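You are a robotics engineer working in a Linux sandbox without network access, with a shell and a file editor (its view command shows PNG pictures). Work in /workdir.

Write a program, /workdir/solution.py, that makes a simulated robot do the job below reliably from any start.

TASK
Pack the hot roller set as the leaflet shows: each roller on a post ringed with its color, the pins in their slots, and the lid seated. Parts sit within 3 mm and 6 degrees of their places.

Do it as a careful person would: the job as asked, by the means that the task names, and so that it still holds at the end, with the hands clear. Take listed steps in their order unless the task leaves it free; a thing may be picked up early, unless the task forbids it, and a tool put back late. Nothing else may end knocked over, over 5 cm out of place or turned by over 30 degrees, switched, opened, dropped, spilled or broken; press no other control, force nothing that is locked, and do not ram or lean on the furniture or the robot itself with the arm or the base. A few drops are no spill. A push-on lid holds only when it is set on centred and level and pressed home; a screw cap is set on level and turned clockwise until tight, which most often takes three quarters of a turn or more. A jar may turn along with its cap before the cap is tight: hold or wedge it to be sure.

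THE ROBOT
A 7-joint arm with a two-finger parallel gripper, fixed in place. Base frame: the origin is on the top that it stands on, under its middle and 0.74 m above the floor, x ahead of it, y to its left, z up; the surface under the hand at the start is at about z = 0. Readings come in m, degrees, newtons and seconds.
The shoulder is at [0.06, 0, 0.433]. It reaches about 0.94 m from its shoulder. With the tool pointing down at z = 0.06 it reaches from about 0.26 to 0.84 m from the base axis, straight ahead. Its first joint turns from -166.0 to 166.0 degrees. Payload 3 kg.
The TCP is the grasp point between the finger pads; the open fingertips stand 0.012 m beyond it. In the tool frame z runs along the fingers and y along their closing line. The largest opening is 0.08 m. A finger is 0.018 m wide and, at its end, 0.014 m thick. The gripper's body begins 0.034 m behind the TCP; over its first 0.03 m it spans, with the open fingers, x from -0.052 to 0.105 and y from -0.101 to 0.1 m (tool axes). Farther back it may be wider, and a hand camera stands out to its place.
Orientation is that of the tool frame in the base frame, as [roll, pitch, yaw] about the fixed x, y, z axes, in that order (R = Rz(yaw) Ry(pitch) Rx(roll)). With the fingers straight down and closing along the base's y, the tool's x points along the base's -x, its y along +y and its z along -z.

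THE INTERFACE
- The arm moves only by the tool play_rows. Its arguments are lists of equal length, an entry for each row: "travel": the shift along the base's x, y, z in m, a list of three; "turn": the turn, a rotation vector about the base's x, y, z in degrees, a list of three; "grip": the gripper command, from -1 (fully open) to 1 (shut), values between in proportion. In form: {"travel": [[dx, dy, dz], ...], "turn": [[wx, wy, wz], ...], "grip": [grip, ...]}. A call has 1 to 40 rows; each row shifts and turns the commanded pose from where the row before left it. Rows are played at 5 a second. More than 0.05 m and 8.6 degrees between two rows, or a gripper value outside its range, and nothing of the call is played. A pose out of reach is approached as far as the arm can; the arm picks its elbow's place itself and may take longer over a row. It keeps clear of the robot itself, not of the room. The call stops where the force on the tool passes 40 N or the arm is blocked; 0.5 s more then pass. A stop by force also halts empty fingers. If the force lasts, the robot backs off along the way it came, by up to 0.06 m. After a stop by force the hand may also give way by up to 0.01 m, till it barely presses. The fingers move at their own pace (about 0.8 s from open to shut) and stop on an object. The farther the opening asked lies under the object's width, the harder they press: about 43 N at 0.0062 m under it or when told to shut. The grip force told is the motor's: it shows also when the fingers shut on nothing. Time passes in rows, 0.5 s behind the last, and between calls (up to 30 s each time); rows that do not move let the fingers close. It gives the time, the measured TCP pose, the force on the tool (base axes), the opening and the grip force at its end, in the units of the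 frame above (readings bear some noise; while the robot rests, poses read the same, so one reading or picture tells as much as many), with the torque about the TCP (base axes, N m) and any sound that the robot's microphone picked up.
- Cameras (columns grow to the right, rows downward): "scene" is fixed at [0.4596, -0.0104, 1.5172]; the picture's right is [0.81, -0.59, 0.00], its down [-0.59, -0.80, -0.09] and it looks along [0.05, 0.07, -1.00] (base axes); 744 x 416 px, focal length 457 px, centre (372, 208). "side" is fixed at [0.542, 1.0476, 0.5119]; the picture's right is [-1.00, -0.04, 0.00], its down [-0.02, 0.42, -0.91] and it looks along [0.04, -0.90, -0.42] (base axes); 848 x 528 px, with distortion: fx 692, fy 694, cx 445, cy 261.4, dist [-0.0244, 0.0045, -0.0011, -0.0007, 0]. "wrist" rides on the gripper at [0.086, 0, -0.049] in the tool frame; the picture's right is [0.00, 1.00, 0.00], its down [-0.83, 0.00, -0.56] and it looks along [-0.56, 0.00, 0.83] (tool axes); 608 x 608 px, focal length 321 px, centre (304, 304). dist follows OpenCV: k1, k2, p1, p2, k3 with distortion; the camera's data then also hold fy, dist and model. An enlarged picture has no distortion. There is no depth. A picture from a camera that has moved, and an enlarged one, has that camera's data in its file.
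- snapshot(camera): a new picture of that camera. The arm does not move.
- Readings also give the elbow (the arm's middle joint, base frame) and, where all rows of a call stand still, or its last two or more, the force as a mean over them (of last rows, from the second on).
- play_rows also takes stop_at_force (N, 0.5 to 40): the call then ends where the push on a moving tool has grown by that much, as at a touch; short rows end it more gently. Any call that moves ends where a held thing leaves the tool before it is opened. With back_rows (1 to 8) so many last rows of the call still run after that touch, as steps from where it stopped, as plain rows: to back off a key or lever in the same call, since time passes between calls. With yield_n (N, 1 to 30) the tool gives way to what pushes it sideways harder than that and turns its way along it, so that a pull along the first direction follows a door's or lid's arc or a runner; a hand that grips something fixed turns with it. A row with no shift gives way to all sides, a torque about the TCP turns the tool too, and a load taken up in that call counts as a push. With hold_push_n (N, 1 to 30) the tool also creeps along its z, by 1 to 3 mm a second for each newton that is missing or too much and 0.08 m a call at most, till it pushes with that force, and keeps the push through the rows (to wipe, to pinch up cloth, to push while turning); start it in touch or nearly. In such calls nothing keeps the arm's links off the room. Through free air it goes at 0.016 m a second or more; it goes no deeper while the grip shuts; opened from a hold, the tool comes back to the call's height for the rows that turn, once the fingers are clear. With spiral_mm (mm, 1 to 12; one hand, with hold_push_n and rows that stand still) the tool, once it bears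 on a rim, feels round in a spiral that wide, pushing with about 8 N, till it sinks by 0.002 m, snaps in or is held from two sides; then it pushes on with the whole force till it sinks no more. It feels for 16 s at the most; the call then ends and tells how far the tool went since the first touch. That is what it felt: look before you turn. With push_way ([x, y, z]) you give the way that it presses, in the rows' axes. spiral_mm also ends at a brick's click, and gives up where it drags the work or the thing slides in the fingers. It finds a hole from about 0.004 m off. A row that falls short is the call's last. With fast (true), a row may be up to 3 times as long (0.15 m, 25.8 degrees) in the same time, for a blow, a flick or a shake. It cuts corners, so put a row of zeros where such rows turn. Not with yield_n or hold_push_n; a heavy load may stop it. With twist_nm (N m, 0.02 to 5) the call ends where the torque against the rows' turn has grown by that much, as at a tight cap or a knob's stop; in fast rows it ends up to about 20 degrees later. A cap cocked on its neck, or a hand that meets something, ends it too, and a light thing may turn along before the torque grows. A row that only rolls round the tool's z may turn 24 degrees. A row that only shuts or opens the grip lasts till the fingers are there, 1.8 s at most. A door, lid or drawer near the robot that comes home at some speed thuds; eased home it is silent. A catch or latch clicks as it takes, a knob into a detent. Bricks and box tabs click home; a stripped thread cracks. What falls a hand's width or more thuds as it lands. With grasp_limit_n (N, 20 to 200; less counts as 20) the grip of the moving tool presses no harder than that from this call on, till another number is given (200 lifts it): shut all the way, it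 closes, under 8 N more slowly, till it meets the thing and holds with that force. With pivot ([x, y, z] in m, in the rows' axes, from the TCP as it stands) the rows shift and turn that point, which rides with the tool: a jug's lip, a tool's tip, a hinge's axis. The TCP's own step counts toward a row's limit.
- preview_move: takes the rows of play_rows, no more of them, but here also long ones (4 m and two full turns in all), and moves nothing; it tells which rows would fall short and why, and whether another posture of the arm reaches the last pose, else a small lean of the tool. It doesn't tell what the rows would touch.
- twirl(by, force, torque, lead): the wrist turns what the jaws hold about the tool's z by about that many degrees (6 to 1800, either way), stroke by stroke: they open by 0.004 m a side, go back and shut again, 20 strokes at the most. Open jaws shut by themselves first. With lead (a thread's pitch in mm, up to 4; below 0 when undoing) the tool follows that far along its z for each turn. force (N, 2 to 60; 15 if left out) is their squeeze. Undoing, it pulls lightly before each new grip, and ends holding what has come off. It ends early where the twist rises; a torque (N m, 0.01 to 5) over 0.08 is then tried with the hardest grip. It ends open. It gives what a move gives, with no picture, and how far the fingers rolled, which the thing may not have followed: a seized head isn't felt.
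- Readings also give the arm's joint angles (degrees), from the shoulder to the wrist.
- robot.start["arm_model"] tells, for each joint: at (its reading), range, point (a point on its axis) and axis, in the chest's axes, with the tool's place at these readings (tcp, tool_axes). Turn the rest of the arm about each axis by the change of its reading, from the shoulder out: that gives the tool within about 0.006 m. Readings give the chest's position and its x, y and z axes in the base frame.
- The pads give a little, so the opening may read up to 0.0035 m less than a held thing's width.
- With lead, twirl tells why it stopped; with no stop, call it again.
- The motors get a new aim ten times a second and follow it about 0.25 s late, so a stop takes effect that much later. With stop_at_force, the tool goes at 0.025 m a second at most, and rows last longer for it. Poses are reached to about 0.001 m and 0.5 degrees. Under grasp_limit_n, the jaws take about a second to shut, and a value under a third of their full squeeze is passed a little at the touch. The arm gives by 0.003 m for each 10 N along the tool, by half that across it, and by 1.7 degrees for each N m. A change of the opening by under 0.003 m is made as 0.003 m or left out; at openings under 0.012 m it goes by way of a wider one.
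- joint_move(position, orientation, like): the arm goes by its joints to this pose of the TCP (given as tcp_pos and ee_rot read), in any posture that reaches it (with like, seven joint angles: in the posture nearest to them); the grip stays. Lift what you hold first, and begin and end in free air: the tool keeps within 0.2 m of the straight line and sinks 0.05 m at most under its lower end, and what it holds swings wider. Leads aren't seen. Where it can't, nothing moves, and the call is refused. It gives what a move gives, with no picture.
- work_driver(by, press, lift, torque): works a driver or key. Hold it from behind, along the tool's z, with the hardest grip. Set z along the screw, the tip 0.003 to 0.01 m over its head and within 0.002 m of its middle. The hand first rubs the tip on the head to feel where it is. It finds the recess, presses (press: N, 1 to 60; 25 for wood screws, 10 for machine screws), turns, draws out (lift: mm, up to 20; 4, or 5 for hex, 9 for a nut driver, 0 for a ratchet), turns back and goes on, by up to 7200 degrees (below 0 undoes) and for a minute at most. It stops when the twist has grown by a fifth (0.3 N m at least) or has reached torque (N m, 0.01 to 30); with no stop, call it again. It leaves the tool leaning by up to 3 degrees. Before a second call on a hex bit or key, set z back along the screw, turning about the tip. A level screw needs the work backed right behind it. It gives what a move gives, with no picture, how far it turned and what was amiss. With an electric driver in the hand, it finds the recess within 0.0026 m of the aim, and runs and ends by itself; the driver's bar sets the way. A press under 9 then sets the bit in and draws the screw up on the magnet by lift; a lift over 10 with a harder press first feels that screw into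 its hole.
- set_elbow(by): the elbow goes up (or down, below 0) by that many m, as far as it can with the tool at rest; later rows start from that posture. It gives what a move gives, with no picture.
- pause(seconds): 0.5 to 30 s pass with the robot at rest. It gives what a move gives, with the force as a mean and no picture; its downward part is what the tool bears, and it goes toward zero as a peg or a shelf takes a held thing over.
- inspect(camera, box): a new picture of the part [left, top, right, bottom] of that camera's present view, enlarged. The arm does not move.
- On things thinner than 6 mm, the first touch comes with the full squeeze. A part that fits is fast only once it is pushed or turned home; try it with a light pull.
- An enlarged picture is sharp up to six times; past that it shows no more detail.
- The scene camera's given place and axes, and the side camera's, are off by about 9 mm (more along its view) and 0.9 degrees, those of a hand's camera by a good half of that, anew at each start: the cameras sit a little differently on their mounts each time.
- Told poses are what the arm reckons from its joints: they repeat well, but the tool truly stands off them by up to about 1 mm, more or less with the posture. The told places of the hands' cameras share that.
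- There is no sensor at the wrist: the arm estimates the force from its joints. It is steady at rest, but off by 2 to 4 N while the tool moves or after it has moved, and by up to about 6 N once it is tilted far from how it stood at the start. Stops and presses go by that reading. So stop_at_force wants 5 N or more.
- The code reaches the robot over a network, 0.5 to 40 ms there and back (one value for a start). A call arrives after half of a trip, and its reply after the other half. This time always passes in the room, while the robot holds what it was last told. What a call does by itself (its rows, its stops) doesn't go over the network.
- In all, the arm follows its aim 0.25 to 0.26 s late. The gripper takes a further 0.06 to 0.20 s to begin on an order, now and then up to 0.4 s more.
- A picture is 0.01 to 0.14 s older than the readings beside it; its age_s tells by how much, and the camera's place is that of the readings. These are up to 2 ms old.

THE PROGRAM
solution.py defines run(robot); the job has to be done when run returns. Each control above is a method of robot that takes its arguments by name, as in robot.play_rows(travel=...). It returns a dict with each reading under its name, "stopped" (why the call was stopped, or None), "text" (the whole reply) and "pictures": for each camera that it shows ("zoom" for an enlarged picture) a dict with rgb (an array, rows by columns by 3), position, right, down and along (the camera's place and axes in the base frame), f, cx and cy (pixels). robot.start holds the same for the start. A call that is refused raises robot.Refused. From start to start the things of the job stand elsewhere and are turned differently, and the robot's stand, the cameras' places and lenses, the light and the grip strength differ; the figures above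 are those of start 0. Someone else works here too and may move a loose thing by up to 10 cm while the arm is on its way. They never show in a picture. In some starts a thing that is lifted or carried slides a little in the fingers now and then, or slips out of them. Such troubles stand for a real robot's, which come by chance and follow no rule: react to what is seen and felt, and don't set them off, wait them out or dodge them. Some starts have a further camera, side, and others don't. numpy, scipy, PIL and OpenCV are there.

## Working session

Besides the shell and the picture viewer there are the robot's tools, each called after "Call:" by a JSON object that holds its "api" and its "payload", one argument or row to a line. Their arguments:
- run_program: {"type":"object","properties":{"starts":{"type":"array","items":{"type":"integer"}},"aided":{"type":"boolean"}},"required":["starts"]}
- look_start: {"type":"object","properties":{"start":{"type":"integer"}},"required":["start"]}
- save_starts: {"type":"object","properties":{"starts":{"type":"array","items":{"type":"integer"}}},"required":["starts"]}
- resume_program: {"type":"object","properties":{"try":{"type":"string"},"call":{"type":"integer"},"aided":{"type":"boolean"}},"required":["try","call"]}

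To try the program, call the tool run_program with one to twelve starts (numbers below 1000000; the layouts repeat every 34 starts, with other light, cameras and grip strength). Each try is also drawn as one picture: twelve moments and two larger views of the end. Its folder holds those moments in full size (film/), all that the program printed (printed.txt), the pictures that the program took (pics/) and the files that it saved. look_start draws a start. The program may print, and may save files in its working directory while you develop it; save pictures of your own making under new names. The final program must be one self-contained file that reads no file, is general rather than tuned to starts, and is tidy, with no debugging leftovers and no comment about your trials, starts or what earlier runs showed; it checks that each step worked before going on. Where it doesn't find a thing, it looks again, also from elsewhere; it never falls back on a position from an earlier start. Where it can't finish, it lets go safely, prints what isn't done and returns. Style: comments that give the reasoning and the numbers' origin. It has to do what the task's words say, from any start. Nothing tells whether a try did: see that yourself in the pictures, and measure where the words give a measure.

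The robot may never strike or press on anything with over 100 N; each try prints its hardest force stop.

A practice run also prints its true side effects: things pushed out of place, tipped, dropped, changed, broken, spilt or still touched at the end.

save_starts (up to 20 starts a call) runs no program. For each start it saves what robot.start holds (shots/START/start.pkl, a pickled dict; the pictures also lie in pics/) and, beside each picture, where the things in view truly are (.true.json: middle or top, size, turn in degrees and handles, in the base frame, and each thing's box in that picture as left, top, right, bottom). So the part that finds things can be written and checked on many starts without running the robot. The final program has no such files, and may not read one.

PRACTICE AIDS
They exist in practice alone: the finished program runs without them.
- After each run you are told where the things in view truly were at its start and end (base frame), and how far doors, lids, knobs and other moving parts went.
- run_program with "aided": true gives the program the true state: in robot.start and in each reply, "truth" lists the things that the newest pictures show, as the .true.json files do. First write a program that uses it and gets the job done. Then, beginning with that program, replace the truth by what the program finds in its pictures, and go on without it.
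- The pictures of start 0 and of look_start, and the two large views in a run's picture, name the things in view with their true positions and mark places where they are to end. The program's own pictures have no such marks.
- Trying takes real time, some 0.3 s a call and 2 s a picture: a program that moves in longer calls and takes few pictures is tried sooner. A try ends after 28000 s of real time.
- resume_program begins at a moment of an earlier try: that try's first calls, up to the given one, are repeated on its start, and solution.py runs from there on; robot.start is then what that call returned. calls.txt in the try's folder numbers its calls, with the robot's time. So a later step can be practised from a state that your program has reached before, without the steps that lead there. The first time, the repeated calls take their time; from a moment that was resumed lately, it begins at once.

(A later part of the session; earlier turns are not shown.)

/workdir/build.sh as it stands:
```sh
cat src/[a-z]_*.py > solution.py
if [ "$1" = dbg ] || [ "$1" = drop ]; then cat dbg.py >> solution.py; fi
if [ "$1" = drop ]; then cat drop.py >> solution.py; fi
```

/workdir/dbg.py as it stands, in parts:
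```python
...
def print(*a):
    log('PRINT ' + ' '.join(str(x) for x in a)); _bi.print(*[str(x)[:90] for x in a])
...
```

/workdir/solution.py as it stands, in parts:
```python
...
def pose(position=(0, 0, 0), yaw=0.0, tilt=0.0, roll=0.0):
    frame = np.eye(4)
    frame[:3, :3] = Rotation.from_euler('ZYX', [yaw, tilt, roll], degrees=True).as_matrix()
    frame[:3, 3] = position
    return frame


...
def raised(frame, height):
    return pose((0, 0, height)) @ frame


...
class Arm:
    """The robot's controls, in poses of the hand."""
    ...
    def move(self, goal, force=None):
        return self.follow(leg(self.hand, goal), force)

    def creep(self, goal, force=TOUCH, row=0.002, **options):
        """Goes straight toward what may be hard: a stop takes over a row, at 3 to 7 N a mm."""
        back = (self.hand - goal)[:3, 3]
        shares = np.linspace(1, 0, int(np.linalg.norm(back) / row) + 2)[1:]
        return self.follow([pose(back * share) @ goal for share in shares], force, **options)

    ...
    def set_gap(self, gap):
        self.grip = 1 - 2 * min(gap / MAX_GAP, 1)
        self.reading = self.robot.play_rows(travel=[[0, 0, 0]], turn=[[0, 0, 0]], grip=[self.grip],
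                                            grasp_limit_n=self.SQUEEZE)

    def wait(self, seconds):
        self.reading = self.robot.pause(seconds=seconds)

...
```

View /workdir/runs/065_start240/film.png

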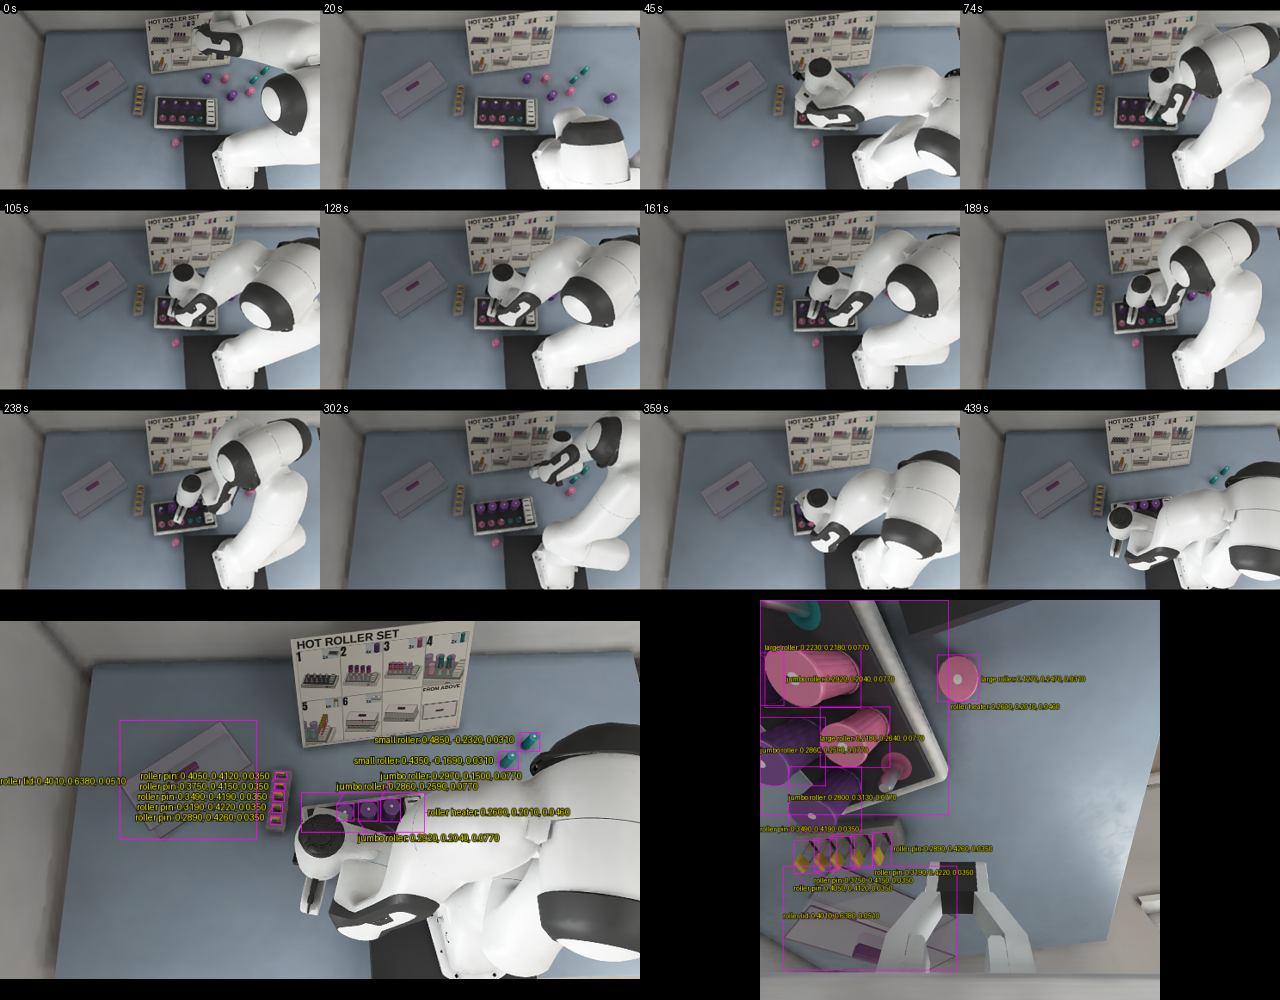

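```bash
cd /workdir && cat good_065.py > solution.py && cat >> solution.py <<'E'


def run(robot):
    arm = Arm(robot)
    def tell(tag):
        r = arm.reading
        print(tag, np.round(r['tcp_pos'], 4), 'gap', r['finger_gap'], 'grip', r['grip_force'], 'F', r['wrist_force'], r.get('stopped'))
    tell('down'); robot.snapshot(camera='wrist')
    arm.set_gap(0.046); tell('open'); robot.snapshot(camera='wrist')
    arm.move(raised(arm.hand, 0.02)); tell('up 20'); robot.snapshot(camera='wrist')
    arm.set_gap(0.06); tell('wider'); robot.snapshot(camera='wrist')
    arm.wait(2); tell('waited'); robot.snapshot(camera='wrist')
    arm.move(raised(arm.hand, 0.05)); tell('up 70'); robot.snapshot(camera='wrist')
E
```

```text
(no output)
```

Call:
{"api": "resume_program", "payload": {
  "try": "065_start240",
  "call": 77
}}

```text
start 240: the program ran to its end; ended at 118 s after 11 calls; force stops 0; side effects: hr jumbo is still touched; picture: runs/066_start240/film.png
truly, at the start (base frame, m): roller heater middle [0.272, 0.189, 0.046], turned -94.0 degrees; jumbo roller middle [0.167, -0.252, 0.031], turned -147.0 degrees; jumbo roller middle [0.329, -0.335, 0.031], turned 145.0 degrees; jumbo roller middle [0.354, -0.047, 0.031], turned -169.0 degrees; jumbo roller middle [0.449, 0.07, 0.031], turned -179.0 degrees; large roller middle [0.371, -0.14, 0.031], turned 111.0 degrees; large roller middle [0.446, -0.023, 0.031], turned -68.0 degrees; large roller middle [0.127, 0.247, 0.031], turned -125.0 degrees; small roller middle [0.435, -0.169, 0.031], turned 90.0 degrees; small roller middle [0.485, -0.232, 0.031], turned 112.0 degrees; roller pin middle [0.289, 0.426, 0.035], turned -97.0 degrees; roller pin middle [0.319, 0.422, 0.035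], turned -97.0 degrees; roller pin middle [0.349, 0.419, 0.035], turned -97.0 degrees; roller pin middle [0.375, 0.415, 0.035], turned -97.0 degrees; roller pin middle [0.405, 0.412, 0.035], turned -97.0 degrees; roller lid middle [0.401, 0.638, 0.051], turned 125.0 degrees
truly, at the end (base frame, m): roller heater middle [0.268, 0.19, 0.046], turned -93.0 degrees; jumbo roller middle [0.167, -0.252, 0.031], turned -147.0 degrees; jumbo roller middle [0.297, 0.244, 0.147], turned -115.0 degrees; jumbo roller middle [0.354, -0.047, 0.031], turned -169.0 degrees; jumbo roller middle [0.297, 0.133, 0.077], turned -152.0 degrees; large roller middle [0.371, -0.14, 0.031], turned 111.0 degrees; large roller middle [0.446, -0.023, 0.031], turned -68.0 degrees; large roller middle [0.127, 0.247, 0.031], turned -125.0 degrees; small roller middle [0.435, -0.169, 0.031], turned 90.0 degrees; small roller middle [0.485, -0.232, 0.031], turned 112.0 degrees; roller pin middle [0.289, 0.426, 0.035], turned -97.0 degrees; roller pin middle [0.319, 0.422, 0.035], turned -97.0 degrees; roller pin middle [0.349, 0.419, 0.035], turned -97.0 degrees; roller pin middle [0.375, 0.415, 0.035], turned -97.0 degrees; roller pin middle [0.405, 0.412, 0.035], turned -97.0 degrees; roller lid middle [0.401, 0.638, 0.051], turned 125.0 degrees
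down [0.3078 0.2416 0.0985] gap 0.0385 grip 26.3 F [-1.9, 4.1, -1.3] None
open [0.3088 0.2415 0.0988] gap 0.0451 grip 0.1 F [1.1, 3.0, -1.2] None
up 20 [0.3082 0.2413 0.1185] gap 0.0451 grip 0.0 F [1.1, 3.5, -2.3] None
wider [0.3091 0.2413 0.1192] gap 0.0592 grip 0.0 F [4.0, 1.6, 0.2] None
waited [0.309  0.2413 0.1191] gap 0.0592 grip 0.1 F [3.6, 1.2, 0.5] None
up 70 [0.3072 0.241  0.1687] gap 0.0602 grip 0.0 F [-1.5, 0.4, -1.8] None
```

```bash
cd /workdir && sh build.sh && ls runs/066_start240/pics | grep wrist.png | tail -7; python3 - <<'E'
import glob,cv2,numpy as np
fs=sorted(glob.glob('/workdir/runs/066_start240/pics/*_wrist.png'),key=lambda s:int(s.split('/')[-1].split('_')[0]))[-6:]
ims=[cv2.resize(cv2.imread(f)[300:560,150:460],None,fx=1.3,fy=1.3) for f in fs]
cv2.imwrite('/workdir/pics/m240.png',np.vstack([np.hstack(ims[:3]),np.hstack(ims[3:])]))
E
grep -l "came up with" runs/*/printed.txt
```

```text
095_wrist.png
097_wrist.png
099_wrist.png
101_wrist.png
103_wrist.png
106_wrist.png
runs/048_start200/printed.txt
runs/065_start240/printed.txt
```

View /workdir/pics/m240.png

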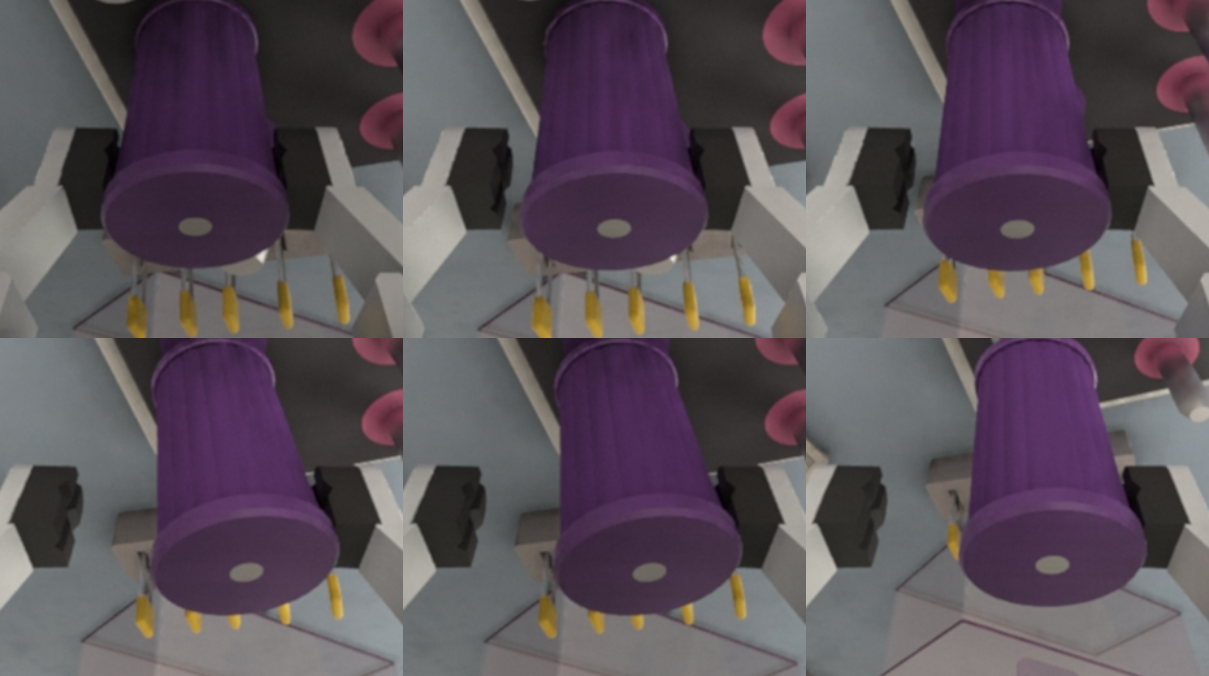

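```bash
cd /workdir && cat > peel.py <<'E'


def run(robot):
    arm = Arm(robot); down = arm.hand
    def tell(tag):
        r = arm.reading
        print('  ', tag, np.round(r['tcp_pos'], 4), 'gap', r['finger_gap'], 'F', r['wrist_force'], r.get('stopped'))
    def preload():
        arm.creep(raised(down, -0.006), 10, 0.001); tell('pressed'); arm.set_gap(0.046); tell('open')
    def slide():
        arm.set_gap(0.046)
        for k, y in enumerate((0.002, -0.002)):
            arm.creep(raised(down, -0.007 * (k + 1)) @ pose((0, y, 0)), 20, 0.001); tell('slid')
    def zigzag():
        arm.set_gap(0.046)
        arm.creep(raised(down, -0.006), 20, 0.001); tell('slid'); arm.set_gap(0.05)
        arm.creep(raised(down, -0.012), 20, 0.001); tell('slid')
    for way in WAYS:
        locals()[way]()
        arm.move(raised(down, 0.03)); arm.set_gap(0)
        print(way, 'STUCK' if arm.gap > 0.002 else 'free')
        if arm.gap < 0.002: break
        arm.creep(down)
E
cat good_065.py peel.py > solution.py; echo "WAYS = ('preload', 'slide', 'zigzag')" >> solution.py
```

```text
(no output)
```

Call:
{"api": "resume_program", "payload": {
  "try": "065_start240",
  "call": 77
}}

```text
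start 240: the program ran to its end; ended at 145 s after 18 calls; force stops 0; side effects: hr jumbo is still touched; picture: runs/067_start240/film.png
truly, at the start (base frame, m): roller heater middle [0.272, 0.189, 0.046], turned -94.0 degrees; jumbo roller middle [0.167, -0.252, 0.031], turned -147.0 degrees; jumbo roller middle [0.329, -0.335, 0.031], turned 145.0 degrees; jumbo roller middle [0.354, -0.047, 0.031], turned -169.0 degrees; jumbo roller middle [0.449, 0.07, 0.031], turned -179.0 degrees; large roller middle [0.371, -0.14, 0.031], turned 111.0 degrees; large roller middle [0.446, -0.023, 0.031], turned -68.0 degrees; large roller middle [0.127, 0.247, 0.031], turned -125.0 degrees; small roller middle [0.435, -0.169, 0.031], turned 90.0 degrees; small roller middle [0.485, -0.232, 0.031], turned 112.0 degrees; roller pin middle [0.289, 0.426, 0.035], turned -97.0 degrees; roller pin middle [0.319, 0.422, 0.035], turned -97.0 degrees; roller pin middle [0.349, 0.419, 0.035], turned -97.0 degrees; roller pin middle [0.375, 0.415, 0.035], turned -97.0 degrees; roller pin middle [0.405, 0.412, 0.035], turned -97.0 degrees; roller lid middle [0.401, 0.638, 0.051], turned 125.0 degrees
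truly, at the end (base frame, m): roller heater middle [0.27, 0.189, 0.046], turned -93.0 degrees; jumbo roller middle [0.167, -0.252, 0.031], turned -147.0 degrees; jumbo roller middle [0.306, 0.242, 0.077], turned -115.0 degrees; jumbo roller middle [0.354, -0.047, 0.031], turned -169.0 degrees; jumbo roller middle [0.298, 0.132, 0.077], turned -153.0 degrees; large roller middle [0.371, -0.14, 0.031], turned 111.0 degrees; large roller middle [0.446, -0.023, 0.031], turned -68.0 degrees; large roller middle [0.127, 0.247, 0.031], turned -125.0 degrees; small roller middle [0.435, -0.169, 0.031], turned 90.0 degrees; small roller middle [0.485, -0.232, 0.031], turned 112.0 degrees; roller pin middle [0.289, 0.426, 0.035], turned -97.0 degrees; roller pin middle [0.319, 0.422, 0.035], turned -97.0 degrees; roller pin middle [0.349, 0.419, 0.035], turned -97.0 degrees; roller pin middle [0.375, 0.415, 0.035], turned -97.0 degrees; roller pin middle [0.405, 0.412, 0.035], turned -97.0 degrees; roller lid middle [0.401, 0.638, 0.051], turned 125.0 degrees
   pressed [0.3078 0.2416 0.0985] gap 0.0385 F [-1.7, 2.0, -0.5] stopped in row 5: the force on the tool changed by as much as was asked; the commanded pose now lies on the row's line, as far along as the tool got
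   open [0.3092 0.2417 0.0985] gap 0.0451 F [1.5, 1.7, -0.6] None
preload STUCK
   slid [0.3077 0.2421 0.0982] gap 0.0451 F [1.4, 1.6, 17.5] None
   slid [0.3083 0.2414 0.098 ] gap 0.0455 F [-1.2, 1.0, 3.1] stopped in row 8: the force on the tool changed by as much as was asked; the commanded pose now lies on the row's line, as far along as the tool got
slide STUCK
   slid [0.3087 0.2422 0.0981] gap 0.0458 F [0.1, -4.1, 16.1] None
   slid [0.3096 0.242  0.0985] gap 0.0493 F [1.2, -0.2, 1.7] stopped in row 2: the force on the tool changed by as much as was asked; the commanded pose now lies on the row's line, as far along as the tool got
zigzag STUCK
```

```bash
cd /workdir && sh build.sh && cmp solution.py good_065.py && echo SAME && wc -l solution.py src/*.py && ls
```

```text
SAME
  2203 solution.py
   214 src/a_geometry.py
   500 src/b_vision.py
   248 src/c_world.py
   253 src/d_motion.py
   447 src/e_plan.py
   541 src/f_job.py
  4406 total
ba.py
ba2.py
ba3.py
build.sh
cand_047.py
cand_055.py
cand_058.py
cand_060.py
cand_062.py
cand_063.py
cand_065.py
chk.py
dbg.py
drop.py
drop2.py
drop3.py
e1.py
e2.py
e3.py
e4.py
e5.py
e6.py
ed.py
exp1.py
geo.py
good_023.py
good_029.py
good_037.py
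good_038.py
good_049.py
good_064.py
good_065.py
h213.py
kin.py
ld.py
leaf.pkl
lib0.py
mkres.py
mont.py
o1.txt
o2.txt
o3.txt
old_sol.py
peel.py
pics
plantest.py
pt.sh
rep.py
runs
shots
solution.py
src
src_v1
src_v2
src_v3
start0
summ.py
t1.py
t10.py
t11.py
t12.py
t13.py
t14.py
t15.py
t16.py
t17.py
t18.py
t2.py
t20.py
t21.py
t22.py
t23.py
t24.py
t25.py
t26.py
t27.py
t28.py
t29.py
t3.py
t30.py
t31.py
t32.py
t33.py
t34.py
t35.py
t36.py
t37.py
t38.py
t39.py
t4.py
t40.py
t41.py
t42.py
t43.py
t44.py
t45.py
t46.py
t47.py
t48.py
t49.py
t5.py
t50.py
t51.py
t52.py
t53.py
t54.py
t55.py
t56.py
t57.py
t6.py
t60.py
t61.py
t62.py
t63.py
t64.py
t65.py
t66.py
t67.py
t68.py
t7.py
t8.py
t9.py
t9b.py
w206.pkl
w213.pkl
white.pkl
worlds
```

```bash
cd /workdir && cat src/f_job.py
```

```text
# ---------------------------------------------------------------------------------------------
# The job

# Radius and first bearing of the rounds of pictures; each shows the table from other places.
SWEEPS = ((0.31, 90), (0.36, 105), (0.42, 90))
# Shifts along and across the pads with which a part is lowered in turn, until it goes in. Posts
# and slots take a part from 2.5 mm off.
FEELING = ((0, 0), (0.002, 0), (-0.002, 0), (0, 0.002), (0, -0.002), (0.004, 0), (-0.004, 0))
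PATIENCE = 24            # steps in a row that may pass without another part packed


def name(kind):
    return f'{kind} roller' if kind in ROLLER_RADIUS else kind


class Job:
    def __init__(self, robot):
        self.robot, self.arm, self.camera, self.world = robot, Arm(robot), Camera(), World()
        self.planner = Planner(self.world, self.arm)
        self.sweeps = itertools.cycle(SWEEPS)
        self.surveyed = False
        self.stuck = False                   # the last step failed without the hand having moved
        self.kind = None                     # the leaflet's step in hand
        self.carried = None                  # the plan, while its part is in the fingers
        self.doubt = None                    # a kind of part and a place, to be looked at first

    # -- moving and looking

    @property
    def bulk(self):
        return Bulk(self.arm.gap, self.carried)

    def route(self, goal):
        ways = routes(self.arm.hand, goal, self.bulk, self.world.obstacles())
        return next((path for path in itertools.islice(ways, 8) if self.arm.can_follow(path)), None)

    def travel(self, goal, path=None):
        path = path or self.route(goal)
        if path is None:
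            raise Setback('there is no free way for the arm')
        stopped = self.arm.follow(path)
        self.check_hold(stopped)
        self.arm.wary |= bool(stopped)
        if stopped or np.linalg.norm(self.arm.hand[:3, 3] - goal[:3, 3]) > 0.005:
            raise Setback('the arm did not arrive')
        self.arm.raise_elbow()

    def straighten(self):
        """A move by the joints swings wide, so it is begun above the leaflet's top if it can be."""
        bearing = float(polar(self.arm.hand[:3, 3])[1])
        self.planner.verdicts.clear()
        try:
            self.travel(perch(bearing))
        except Setback:
            self.arm.move(self.bulk.lifted(self.arm.hand, LEAFLET_HEIGHT + 0.1), TOUCH)
        with contextlib.suppress(self.robot.Refused):
            self.arm.untwist(bearing)

    def go_over(self, point, height, turn=None, past=0.025):
        """Takes the camera above a point, as near to this height and wrist turn as there is room.

        The camera looks down just behind the TCP, which therefore goes a little past the point.
        """
        turn = wrist_turn(self.arm.hand) if turn is None else turn
        radius, bearing = polar(point)
        bulk, obstacles = self.bulk, self.world.obstacles()

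        def suits(hand):
            # The camera sees from straight down the hand to the fingertips, 50 degrees further on.
            ahead, aside, below = (local(hand, point) - CAMERA) * (1, 1, -1)
            return (0 < ahead < 1.1 * below and abs(aside) < 0.6 * below
                    and bulk.clearance(hand, obstacles) > 0.02)

        changes = itertools.product(range(-90, 181, 30), (0, 0.06, 0.12),
                                    (0, -0.08, -0.16, 0.05, 0.1, 0.15), (0, 25))
        changes = sorted(changes, key=lambda change: np.abs(
            np.subtract(change, (turn, 0, 0, 0)) / (30, 0.06, 0.06, 12)).sum())
        hands = (pose(cartesian(radius + outward, bearing, height + rise), bearing + option, tilt)
                 @ pose((past, 0, 0)) for option, rise, outward, tilt in changes)
        for hand in itertools.islice(filter(suits, hands), 16):
            path = self.route(hand)
            if path is not None:
                return self.travel(hand, path)
        raise Setback('there is no place to look from')

    def picture(self):
        load = self.carried and apply(self.carried.held, body(self.carried.kind))
        picture = self.robot.snapshot(camera='wrist')['pictures']['wrist']
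        return View(self.camera, picture, self.arm.hand, self.arm.gap, load)

    def look(self):
        view = self.picture()
        self.world.update(view)
        return view

    def sweep(self):
        """Pictures all round, from above the leaflet's top; each shows what the last one hid."""
        radius, end = next(self.sweeps)
        bearings = range(-end, end + 1, 30)
        for bearing in bearings[::-1] if polar(self.arm.hand[:3, 3])[1] > 0 else bearings:
            self.travel(pose(cartesian(radius, bearing, 0.38), bearing, 8))
            if self.arm.gap < MAX_GAP - 0.005:
                self.arm.set_gap(MAX_GAP)
            yield self.picture()

    # -- getting to know the table

    def survey(self):
        world = self.world
        self.arm.move(self.bulk.lifted(self.arm.hand, LEAFLET_HEIGHT + 0.1))
        views = list(self.sweep())
        self.camera.mount = np.zeros(6)
        # The white fingers give a first balance, a rough one while the mount's error is unknown.
        fingers = lattice([-0.005], np.array([-1, 1]) * (MAX_GAP / 2 + 0.018),
                          np.linspace(0.012, 0.022, 20))
        self.camera.balance(views, [apply(view.hand, fingers) for view in views])
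        for view in views:
            view.develop()
        world.heater = find_heater(views, world.filled)
        world.leaflet = None if world.heater is None else find_leaflet(views, world.heater)
        if world.leaflet is None:
            raise Setback('the heater or the leaflet is not to be seen')
        self.calibrate()
        for view in views:
            view.develop()
        better = find_leaflet(views, world.heater)
        world.leaflet = world.leaflet if better is None else better
        for view in views:
            world.update(view)
        world.mark_field()
        self.planner.table = list(zip(views, table_likeness(views, world.heater)))
        self.surveyed = True
        for kind in KINDS:                   # a part that wasn't seen might be run into
            if world.missing(kind) > 0:
                self.seek(kind, None)

    def calibrate(self):
        """A mount that is off makes the heater seem to move as the hand turns round it."""
        world, views = self.world, []
        for turn, along, height in ((-90, 0.05, 0.24), (0, -0.05, 0.2),
                                    (90, 0.05, 0.2), (180, -0.05, 0.24)):
            self.go_over(apply(world.heater, (along, 0, 0)), height, turn)
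            views.append(self.picture())
        # The mount's error and that of the heater's first place add up to 25 mm, or 40 pixels.
        shape = heater_shape(world.filled)
        world.heater, _ = fit(views, shape, world.heater, ON_TABLE,
                              reaches=(40, 30, 22, 14, 10, 7, 5, 3, 2, 2), calibrate=True)
        # The arm's own error changes with its posture, so the views may differ by some millimetres.
        for view in views:
            frame, share = fit([view], shape, world.heater, ON_TABLE, reaches=(6, 3, 2))
            if share < 0.7 or apart(frame, world.heater) > 0.0035:
                raise Setback('the pictures of the heater do not agree')
        # The pin block, between its slots, is a white that lies in the same light as the parts.
        block = apply(world.heater, lattice(np.linspace(0.104, 0.123, 5),
                                            np.linspace(-0.036, 0.036, 4), [PIN_BLOCK[2][1]]))
        self.camera.balance(views, [block[view.shows(block)] for view in views])

    def find_heater_again(self):
        world = self.world
        for turn in (0, 90, -90):
            self.go_over(world.heater[:3, 3], 0.36, turn)
            view = self.picture()
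            if world.measure_heater([view]):
                return
            guess = find_heater([view], world.filled)
            if guess is not None and world.measure_heater([view], guess):
                return
        raise Setback('the heater is not where it was')

    def search(self, near):
        """Pictures of ever more of the table: round a place, if one is given, then all over."""
        for height, turn in ((0.2, None), (0.28, 120), (0.28, 0)) if near is not None else ():
            self.go_over(near, height, turn)
            yield self.picture()
        yield from self.sweep()

    def seek(self, kind, near):
        """Looks for a part until one is found, or none is missing."""
        world, examined = self.world, []
        wanted = max(world.missing(kind) - 1, 0)
        for view in self.search(near):
            world.update(view)
            for hint in world.hints(view, kind)[:2]:
                if (world.missing(kind) > wanted
                        and sum(np.linalg.norm(hint - old) < 0.04 for old in examined) < 2):
                    examined.append(hint)
                    with contextlib.suppress(Setback):
                        self.examine(kind, hint)
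            if world.missing(kind) <= wanted:
                return
        raise Setback(f'a {name(kind)} is not to be seen')

    def examine(self, kind, point):
        """Measures a part in any attitude, in slanting views from four sides."""
        world, missing, views = self.world, self.world.missing(kind), []
        self.arm.wary |= world.is_afield(point)
        turns = (-90, 0, 90, 180)
        for turn in turns if wrist_turn(self.arm.hand) < 45 else turns[::-1]:
            self.go_over(point, 0.3 if kind == 'lid' else 0.2, turn, past=-0.05)
            views.append(self.look())
            if world.missing(kind) < missing:                # it simply stands there
                return
        if apart(pose(point), world.heater) < 0.25:          # the part may have struck it
            world.measure_heater(views)
            # Or it is home. From one side, a bare post's tip can pass for a roller's dot.
            for seat in world.open_seats(kind):
                if sum(world.is_seated(views[:count], seat) for count in (1, 2, 3, 4)) > 2:
                    return world.filled.add(seat)
        evidence = [world.evidence(view, kind) for view in views]
        frame = locate(views, evidence, kind, point, world.heater)
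        if frame is not None:
            world.adopt(kind, frame)

    def verify(self, seats):
        """Looks, from here and then from other sides, until each seat is seen to hold its part."""
        world, views = self.world, []
        for turn in (None, 0, 90, 180):
            point = np.mean([world.seat(seat)[:3, 3] for seat in seats], axis=0)
            if turn is not None:             # a slanting view shows a part that sits too high
                self.go_over(point, 0.3 if len(SEATS) - 1 in seats else 0.22, turn, past=-0.05)
            views.append(self.look())
            world.measure_heater(views[-2:])
            seats = [seat for seat in seats if not world.is_seated(views, seat)]
            if not seats:
                return
        world.filled -= set(seats)
        kind = SEATS[seats[0]][0]
        self.doubt = kind, point
        raise Setback(f'a {name(kind)} is not seated')

    # -- one part

    def mistrust(self, part):
        """Has a part's place looked at again; one that is askew has to be measured anew."""
        self.doubt = part.kind, middle(part.kind, part.frame)
        if part.askew and part in self.world.loose:
            self.world.loose.remove(part)

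    def approach(self, plan):
        """Brings the open hand over the part and measures it anew; False if the plan is void."""
        world, old = self.world, plan.part
        self.arm.set_gap(plan.grasp.view_gap)
        stood = world.slot(old) if old in world.racked() else old.frame
        self.travel(backed_off(plan.pick, HOVER))
        view = self.look()
        if old.askew:                        # it has just been measured, and from four sides
            return old in world.loose
        seen = [part for part in world.parts(old.kind) if part.seen_in is view]
        part = min(seen, key=lambda part: apart(part.frame, old.frame), default=None)
        if old in world.loose:
            world.loose.remove(old)
        if part is None or apart(part.frame, old.frame) > 0.01:
            self.planner.mishaps.append(plan.pick)           # it may show better from elsewhere
            if world.missing(old.kind) > 0:
                self.mistrust(old)
            return False
        racked = world.racked()
        stands = world.slot(part) if part in racked else part.frame
        stands = min((stands @ turn for turn in symmetries(part.kind)),
                     key=lambda frame: turned(frame, stood))
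        pick = stands @ np.linalg.inv(stood) @ plan.pick
        room = Bulk(plan.grasp.approach_gap).clearance(pick, world.obstacles(
            but=racked if part in racked else [part]))
        if turned(stands, stood) > 8 or room < 0:
            return False
        if plan.draws_rack:
            plan.place = pick @ np.linalg.inv(plan.pick) @ plan.place
        plan.part, plan.pick = part, pick
        return True

    def lower_round(self, plan):
        """Takes the open fingers down round the part; False if they come to bear on something."""
        arm, bulk, obstacles = self.arm, Bulk(plan.grasp.approach_gap), self.world.obstacles()
        # Two pins that lean together leave just a finger's thickness between them.
        entry = max((straddling(plan.pick, plan.part) @ pose((0, y, 0))
                     for y in sorted(np.linspace(-0.0035, 0.0035, 15), key=abs)),
                    key=lambda hand: round(bulk.distance(hand, obstacles), 4))
        height = HOVER - 0.01
        for y in (0, 0.0015, -0.0015):
            goal = entry @ pose((0, y, 0))
            arm.move(backed_off(goal, height))
            arm.creep(goal)
            height = arm.hand[2, 3] - goal[2, 3]
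            if height < 0.003:
                if apart(goal, plan.pick) > 0.001:
                    arm.creep(plan.pick)
                return True
            height += 0.008
            arm.move(backed_off(goal, height))
        return False

    def tip_away(self, plan):
        """Tips a pin away from one that it leans against, with the fingertips on its head."""
        arm, pin = self.arm, plan.part
        for other in self.world.racked():
            # Upright, the heads are 30 mm apart; a finger needs 21 mm, and some to spare.
            if other is not pin and apart(other.frame, pin.frame) < 0.026:
                side = -np.sign(local(straddling(plan.pick, pin), middle('pin', other.frame))[1])
                over = straddling(plan.pick, pin) @ pose((0, 0.003 * side, 0))
                arm.set_gap(0)
                arm.move(raised(over, 0.022))
                arm.creep(over)
                # The arm gives by 1.5 mm under 5 N, which is enough to drag the head along.
                arm.creep(raised(arm.hand, -0.0015) @ pose((0, 0.01 * side, 0)), 2 * TOUCH)
                return

    def grip(self, plan):
        arm, part = self.arm, plan.part
        arm.set_gap(plan.grasp.approach_gap)
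        if self.lower_round(plan):
            arm.set_gap(0)
            if abs(arm.gap - plan.grasp.width) < 0.004:      # the pads give by up to 0.0035
                return
            arm.set_gap(max(arm.gap + 0.006, plan.grasp.approach_gap))
        elif part in self.world.racked():
            self.tip_away(plan)
        arm.move(backed_off(arm.hand, plan.pick[2, 3] + HOVER - arm.hand[2, 3]), TOUCH)
        self.mistrust(part)
        if apart(plan.pick, self.world.heater) < 0.4:        # it may have been put in the way
            self.find_heater_again()
        raise Setback(f'the fingers did not get hold of the {name(part.kind)}')

    def check_hold(self, stopped=None):
        """Makes sure that the carried part, if any, is still between the fingers."""
        if self.carried is None:
            return
        if stopped:                          # the fingers may not have closed on nothing yet
            self.arm.set_gap(0)
        if self.arm.gap < 0.002:
            kind, self.carried = self.carried.kind, None
            self.doubt = kind, self.arm.hand[:3, 3]
            self.arm.wait(3)                 # for it to come to rest
            raise Setback(f'the {name(kind)} slipped out of the fingers')

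    def draw_rack(self, plan):
        """Slides the rack along by the pin that is in the fingers."""
        arm, world = self.arm, self.world
        self.planner.drawn_from.append(world.rack)
        # Off the slot's floor the pin doesn't press the rack onto the table. The 30 rows start
        # and end softly, or the other pins would be shaken against each other.
        start, way = raised(plan.pick, 0.004), (plan.place - plan.pick)[:3, 3]
        lead = angles(plan.place @ np.linalg.inv(plan.pick))[0]
        arm.move(start)
        arm.follow([pose(way * share) @ swivelled(start, lead * share)
                    for share in np.sin(np.linspace(0, np.pi / 2, 30)) ** 2], 2 * TOUCH)
        arm.move(raised(arm.hand, -0.003))
        shift = pose(np.append((arm.hand - plan.pick)[:2, 3], 0))
        world.rack = shift @ world.rack
        for pin in world.racked():
            pin.frame, pin.distance = shift @ pin.frame, np.inf
        arm.set_gap(plan.grasp.release_gap)
        arm.move(backed_off(arm.hand, HOVER))
        self.doubt = 'pin', world.rack[:3, 3]

    def rake(self, plan):
        """Drags a pin along under the shut fingertips, which hold it better than the table does."""
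        arm = self.arm
        arm.set_gap(0)
        self.travel(raised(plan.pick, HOVER))
        if arm.twisted:
            raise Setback('the wrist is too twisted to press with')
        arm.creep(raised(plan.pick, -0.008), row=0.0015)
        if arm.hand[2, 3] < plan.pick[2, 3] + 0.005:         # higher up it is on something else
            arm.drag((plan.place - plan.pick)[:3, 3])
            plan.part.frame = pose(np.append((arm.hand - plan.pick)[:2, 3], 0)) @ plan.part.frame
        self.planner.mishaps.append(plan.pick)               # in case that the pin stayed behind
        self.mistrust(plan.part)
        arm.move(raised(arm.hand, HOVER), TOUCH)

    def lift(self, plan):
        self.world.loose.remove(plan.part)
        self.carried = plan
        # Slowly at first, so that the part slides off whatever it touches.
        self.check_hold(self.arm.move(raised(plan.pick, 0.03), TOUCH))
        self.check_hold(self.arm.move(raised(plan.pick, HOVER)))

    def aim(self, plan):
        """Looks at the part's place from straight above it; gives the hand's goal."""
        world, goal = self.world, plan.place
        if plan.seat is None:
            self.arm.wary |= world.is_afield(goal[:2, 3])
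            self.travel(self.bulk.lifted(goal, HOVER))
            self.look()
            if self.bulk.distance(goal, world.obstacles()) < 0:
                raise Setback('the place is not free')
            return goal
        over_heater = np.linalg.inv(world.heater) @ goal
        self.travel(self.bulk.lifted(goal, CRUISE))
        if not world.measure_heater([self.picture()]):
            self.find_heater_again()
        goal = plan.place = world.heater @ over_heater
        if apart(goal, self.arm.hand) > 0.01 or turned(goal, self.arm.hand) > 8:
            self.travel(self.bulk.lifted(goal, CRUISE))
            world.measure_heater([self.picture()])
            goal = plan.place = world.heater @ over_heater
        if Bulk(plan.grasp.width).clearance(raised(goal, plan.drop), world.obstacles()) < -0.002:
            raise Setback('there is no room for the hand at the seat')
        return goal

    def put(self, plan):
        """Lowers the part under a force limit; where it meets an edge, tries again close by."""
        arm, kind = self.arm, plan.kind
        # It may have slid down in the fingers by 5 mm. A touch higher up than this is a miss.
        limit = 0.012
        if plan.seat is not None and kind != 'lid':
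            limit = ENGAGEMENT[kind] - (0.005 if kind == 'pin' else 0.016)
        clings = False
        for x, y in FEELING:
            goal = self.aim(plan)
            goal = pose(apply(pose(yaw=angles(goal)[0]), (x, y, 0))) @ goal
            self.check_hold(arm.move(raised(goal, arm.hand[2, 3] - goal[2, 3] - 0.005)))
            # The arm gives by 3 mm under 10 N, which presses the lid home. The last 10 mm go in
            # short rows, for a soft touch.
            press = 0.003 if kind == 'lid' else 0.001
            last = [raised(goal, plan.drop + z) for z in np.linspace(0.01, -press, 9)]
            self.check_hold(arm.follow(leg(arm.hand, last[0]) + last[1:], TOUCH))
            if arm.hand[2, 3] - goal[2, 3] >= limit:
                self.check_hold(arm.move(raised(arm.hand, 0.02)))
            elif self.let_go(clings):
                return
            else:
                clings = True
        raise Setback(f'the {name(kind)} does not go into its place')

    def let_go(self, clings=False):
        """Opens the fingers and backs off; False if the part comes along, and is gripped again."""
        arm, down, plan, self.carried = self.arm, self.arm.hand, self.carried, None
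        arm.set_gap(plan.grasp.release_gap)
        # A part may cling to one pad. While its seat holds it, a lean of the hand peels it off.
        for tilt in (15, -15) if clings else ():
            if self.bulk.clearance(down @ pose(tilt=tilt), self.world.obstacles()) > 0:
                arm.move(down @ pose(tilt=tilt), TOUCH)
                arm.move(down, TOUCH)
        self.doubt = plan.kind, middle(plan.kind, down @ plan.held)
        arm.move(backed_off(arm.hand, HOVER + 0.01 - plan.drop))
        arm.set_gap(0)
        if arm.gap > 0.002:
            print(f'Setback: the {name(plan.kind)} came up with the open fingers.')
            self.carried = plan
        return self.carried is None

    def put_back(self):
        """Sets the carried part down: aside, where it came from or, failing that, right here."""
        arm, pick, aside = self.arm, self.carried.pick, self.planner.aside(self.carried)
        if aside is not None:
            self.carried = aside
            with contextlib.suppress(Setback):
                return self.put(aside)
        if self.carried is not None:
            with contextlib.suppress(Setback):
                self.travel(raised(pick, HOVER))
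        if self.carried is not None:
            arm.creep(raised(arm.hand, pick[2, 3] - arm.hand[2, 3]))
            self.let_go()

    def handle(self, plan):
        if plan.rakes:
            return self.rake(plan)
        if not self.approach(plan):
            return
        self.grip(plan)
        if plan.draws_rack:
            return self.draw_rack(plan)
        self.lift(plan)
        self.put(plan)
        if plan.seat is not None:
            self.world.filled.add(plan.seat)
            self.doubt, self.arm.wary, self.planner.mishaps = None, False, []
            self.verify([plan.seat])

    # -- the whole of it

    def begin(self, kind):
        """What is due before a step of the leaflet."""
        world = self.world
        if kind == 'pin' and world.parts(kind):              # seen from afar, they can't be parted
            self.doubt = kind, np.mean([pin.frame[:3, 3] for pin in world.parts(kind)], axis=0)
        if kind == 'lid':                                    # nothing can be mended under it
            self.go_over(world.heater[:3, 3], 0.22, past=-0.05)
            self.verify(sorted(world.filled))
        self.kind = kind

    def step(self):
        """Does the next thing that the state of the table calls for."""
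        world = self.world
        if self.carried is not None:
            return self.put_back()
        if self.arm.twisted or self.stuck:
            self.straighten()
        if not self.surveyed:
            return self.survey()
        kind = next(filter(world.open_seats, KINDS))
        if kind != self.kind:
            self.begin(kind)
        if self.doubt is not None or not world.parts(kind):
            doubt, self.doubt = self.doubt or (kind, None), None
            return self.seek(*doubt)
        plan = self.planner.choose(kind)
        if plan is None:
            self.planner.mishaps.clear()
            self.mistrust(max(world.parts(kind), key=lambda part: (part.askew, part.distance)))
            raise Setback(f'no grip leaves room for the {name(kind)}')
        try:
            self.handle(plan)
        except Setback:
            self.planner.mishaps += [plan.pick, plan.place]
            raise

    def pack(self):
        most = idle = 0
        while len(self.world.filled) < len(SEATS) and idle < PATIENCE:
            before = self.arm.hand
            try:
                self.step()
                self.stuck = False
            except (Setback, self.robot.Refused) as trouble:
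                print(f'Setback: {trouble}.')
                self.stuck = np.allclose(before, self.arm.hand, atol=0.002)
            except (ValueError, cv2.error) as trouble:       # the next pictures may serve better
                print(f'Setback: a measurement gave no result ({trouble}).')
            idle = 0 if len(self.world.filled) > most else idle + 1
            most = max(most, len(self.world.filled))

    def wind_up(self):
        """Leaves the hand empty and clear of everything, and says how far the job got."""
        with contextlib.suppress(Setback, self.robot.Refused):
            if self.carried is not None:
                self.put_back()
            self.arm.move(self.bulk.lifted(self.arm.hand, CRUISE + HOVER), TOUCH)
        left = [f'{len(self.world.open_seats(kind))} x {name(kind)}'
                for kind in filter(self.world.open_seats, KINDS)]
        print(f'Not done; still to be packed: {", ".join(left)}.' if left
              else 'Done: all rollers and pins are packed and the lid is seated.')


def run(robot):
    job = Job(robot)
    try:
        job.pack()
    finally:
        job.wind_up()
```

```bash
cd /workdir && cat t36.py && echo ------- && cat t60.py && ls runs | tail -30 && ls runs/065_start232
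```

```text
import numpy as np, solution as S
# true end places as run_program reported them: heater x y yaw | 9 rollers x y | 5 pins x y yaw | lid x y yaw (mm)
D={218:"317 146 -10|377 167 268 186 214 196 322 177 291 114 199 131 245 122 375 100 335 107|433 149 170 437 175 170 428 125 170 424 102 170 420 78 170|318 145 170",
219:"344 378 -85|371 436 366 490 376 381 380 326 307 395 299 489 303 442 311 351 314 310|376 268 -85 304 261 -85 352 265 -85 400 270 -85 328 263 -85|343 379 95",
220:"172 -324 175|224 -361 115 -352 279 -366 170 -357 289 -299 195 -291 242 -296 111 -284 151 -287|60 -316 175 55 -364 175 58 -338 175 61 -292 175 64 -265 175|173 -324 175",
221:"387 209 146|461 122 323 214 369 183 415 152 423 227 501 175 463 201 386 252 352 275|279 253 -34 320 311 -34 308 294 146 293 272 146 266 232 146|386 209 146",
222:"467 121 139|530 24 405 132 487 60 446 96 506 134 576 72 541 103 472 162 441 189|350 160 -41 412 231 139 381 194 139 396 212 -41 367 177 -41|467 120 -41",
223:"252 258 -93|281 201 291 366 284 255 287 311 224 373 221 327 218 279 216 236 213 195|222 146 -95 270 143 -93 199 148 -93 244 145 -93 292 143 -93|253 257 86",
224:"355 -89 -142|375 -115 418 -81 332 -149 461 -47 349 -50 423 9 386 -21 282 -103 314 -77|238 -123 -142 253 -142 -142 268 -160 -142 282 -180 -142 297 -198 -141|355 -90 -141",
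225:"505 186 143|485 161 442 193 574 95 530 128 579 175 617 146 541 202 473 253 506 229|444 294 -37 429 275 -37 414 253 -37 400 236 -37 386 217 -37|506 187 -37",
226:"183 362 -31|200 390 247 362 105 446 152 418 107 366 67 390 148 342 221 299 186 320|292 325 -31 279 303 -31 269 285 -31 304 345 -31 256 262 -31|183 362 -31",
227:"287 -230 -87|314 -118 322 -283 319 -229 317 -173 249 -164 247 -118 252 -211 253 -255 256 -297|267 -344 93 291 -343 93 316 -341 93 246 -345 93 341 -340 93|288 -230 -87",
228:"402 -3 -121|458 28 429 -20 486 75 401 -66 431 112 382 32 406 72 339 -41 360 -6|345 -101 59 302 -75 59 363 -112 59 322 -87 59 386 -125 59|403 -3 59",
229:"569 12 -135|592 -11 631 28 553 -50 670 67 592 83 559 50 625 116 499 -9 528 20|473 -52 -135 490 -69 -135 524 -103 -135 456 -35 -135 507 -86 -135|570 12 45"}
kinds=[k for k,_ in S.SEATS]
for n,s in D.items():
    h,r,p,l=[np.array(x.split(),float) for x in s.split('|')]
    pts=np.vstack([r.reshape(-1,2),p.reshape(-1,3)[:,:2],l[:2]])/1000
    best=None
    for dy in np.linspace(-.5,.5,11):      # the heater's turn is told to a whole degree
        H=S.pose((h[0]/1000,h[1]/1000,0),h[2]+dy); seats=np.array([S.apply(H,at)[:2] for _,at in S.SEATS])
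        M=np.linalg.norm(pts[:,None]-seats,axis=2)+9*np.not_equal.outer(kinds,kinds); e=M.min(1)*1000
        if best is None or (e[:9]**2).sum()<(best[0][:9]**2).sum(): best=e,len(set(M.argmin(1)))
    e,cnt=best; yaw=np.abs((np.append(p[2::3],l[2])-h[2]+90)%180-90).max()
    print(n,'seats used',cnt,'worst mm: rollers %.1f pins %.1f lid %.1f'%(e[:9].max(),e[9:14].max(),e[14]),'turn',yaw)
-------
import numpy as np, solution as S
src=open('t36.py').read(); exec(src[src.index('D={'):src.index('kinds=')])
al=[];ac=[]
for n,s in D.items():
    h,r,p,l=[np.array(x.split(),float) for x in s.split('|')]
    R=r.reshape(-1,2)/1000; P=p.reshape(-1,3)[:,:2]/1000
    seats=np.array([at for _,at in S.SEATS])
    # heater pose refined within its rounding by the nine rollers
    best=min(((np.linalg.norm(R[:,None]-S.apply(H,seats[:9])[:,:2],axis=2).min(1)**2).sum(),i,H) for i,H in enumerate(
        S.pose(((h[0]+dx)/1000,(h[1]+dy)/1000,0),h[2]+da) for dx in (-.5,-.25,0,.25,.5) for dy in (-.5,-.25,0,.25,.5) for da in np.linspace(-.5,.5,11)))[2]
    q=S.local(best,np.c_[P,np.zeros(5)])[:,:2]; q=q[q[:,1].argsort()]-seats[9:14,:2]
    al+=list(q[:,0]*1000); ac+=list(q[:,1]*1000)
    print(n,'along',(q[:,0]*1000).round(1),'across',(q[:,1]*1000).round(1),'worst %.1f'%(np.linalg.norm(q,axis=1).max()*1000))
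print('along mean %.2f sd %.2f; |across| mean %.2f sd %.2f'%(np.mean(al),np.std(al),np.mean(np.abs(ac)),np.std(np.abs(ac))))
063_start206
063_start208
063_start212
063_start214
064_start218
064_start219
064_start220
064_start221
064_start222
064_start223
064_start224
064_start225
064_start226
064_start227
064_start228
064_start229
065_start230
065_start231
065_start232
065_start233
065_start234
065_start235
065_start236
065_start237
065_start238
065_start239
065_start240
065_start241
066_start240
067_start240
calls.txt
film
film.png
pics
printed.txt
solution.py
```

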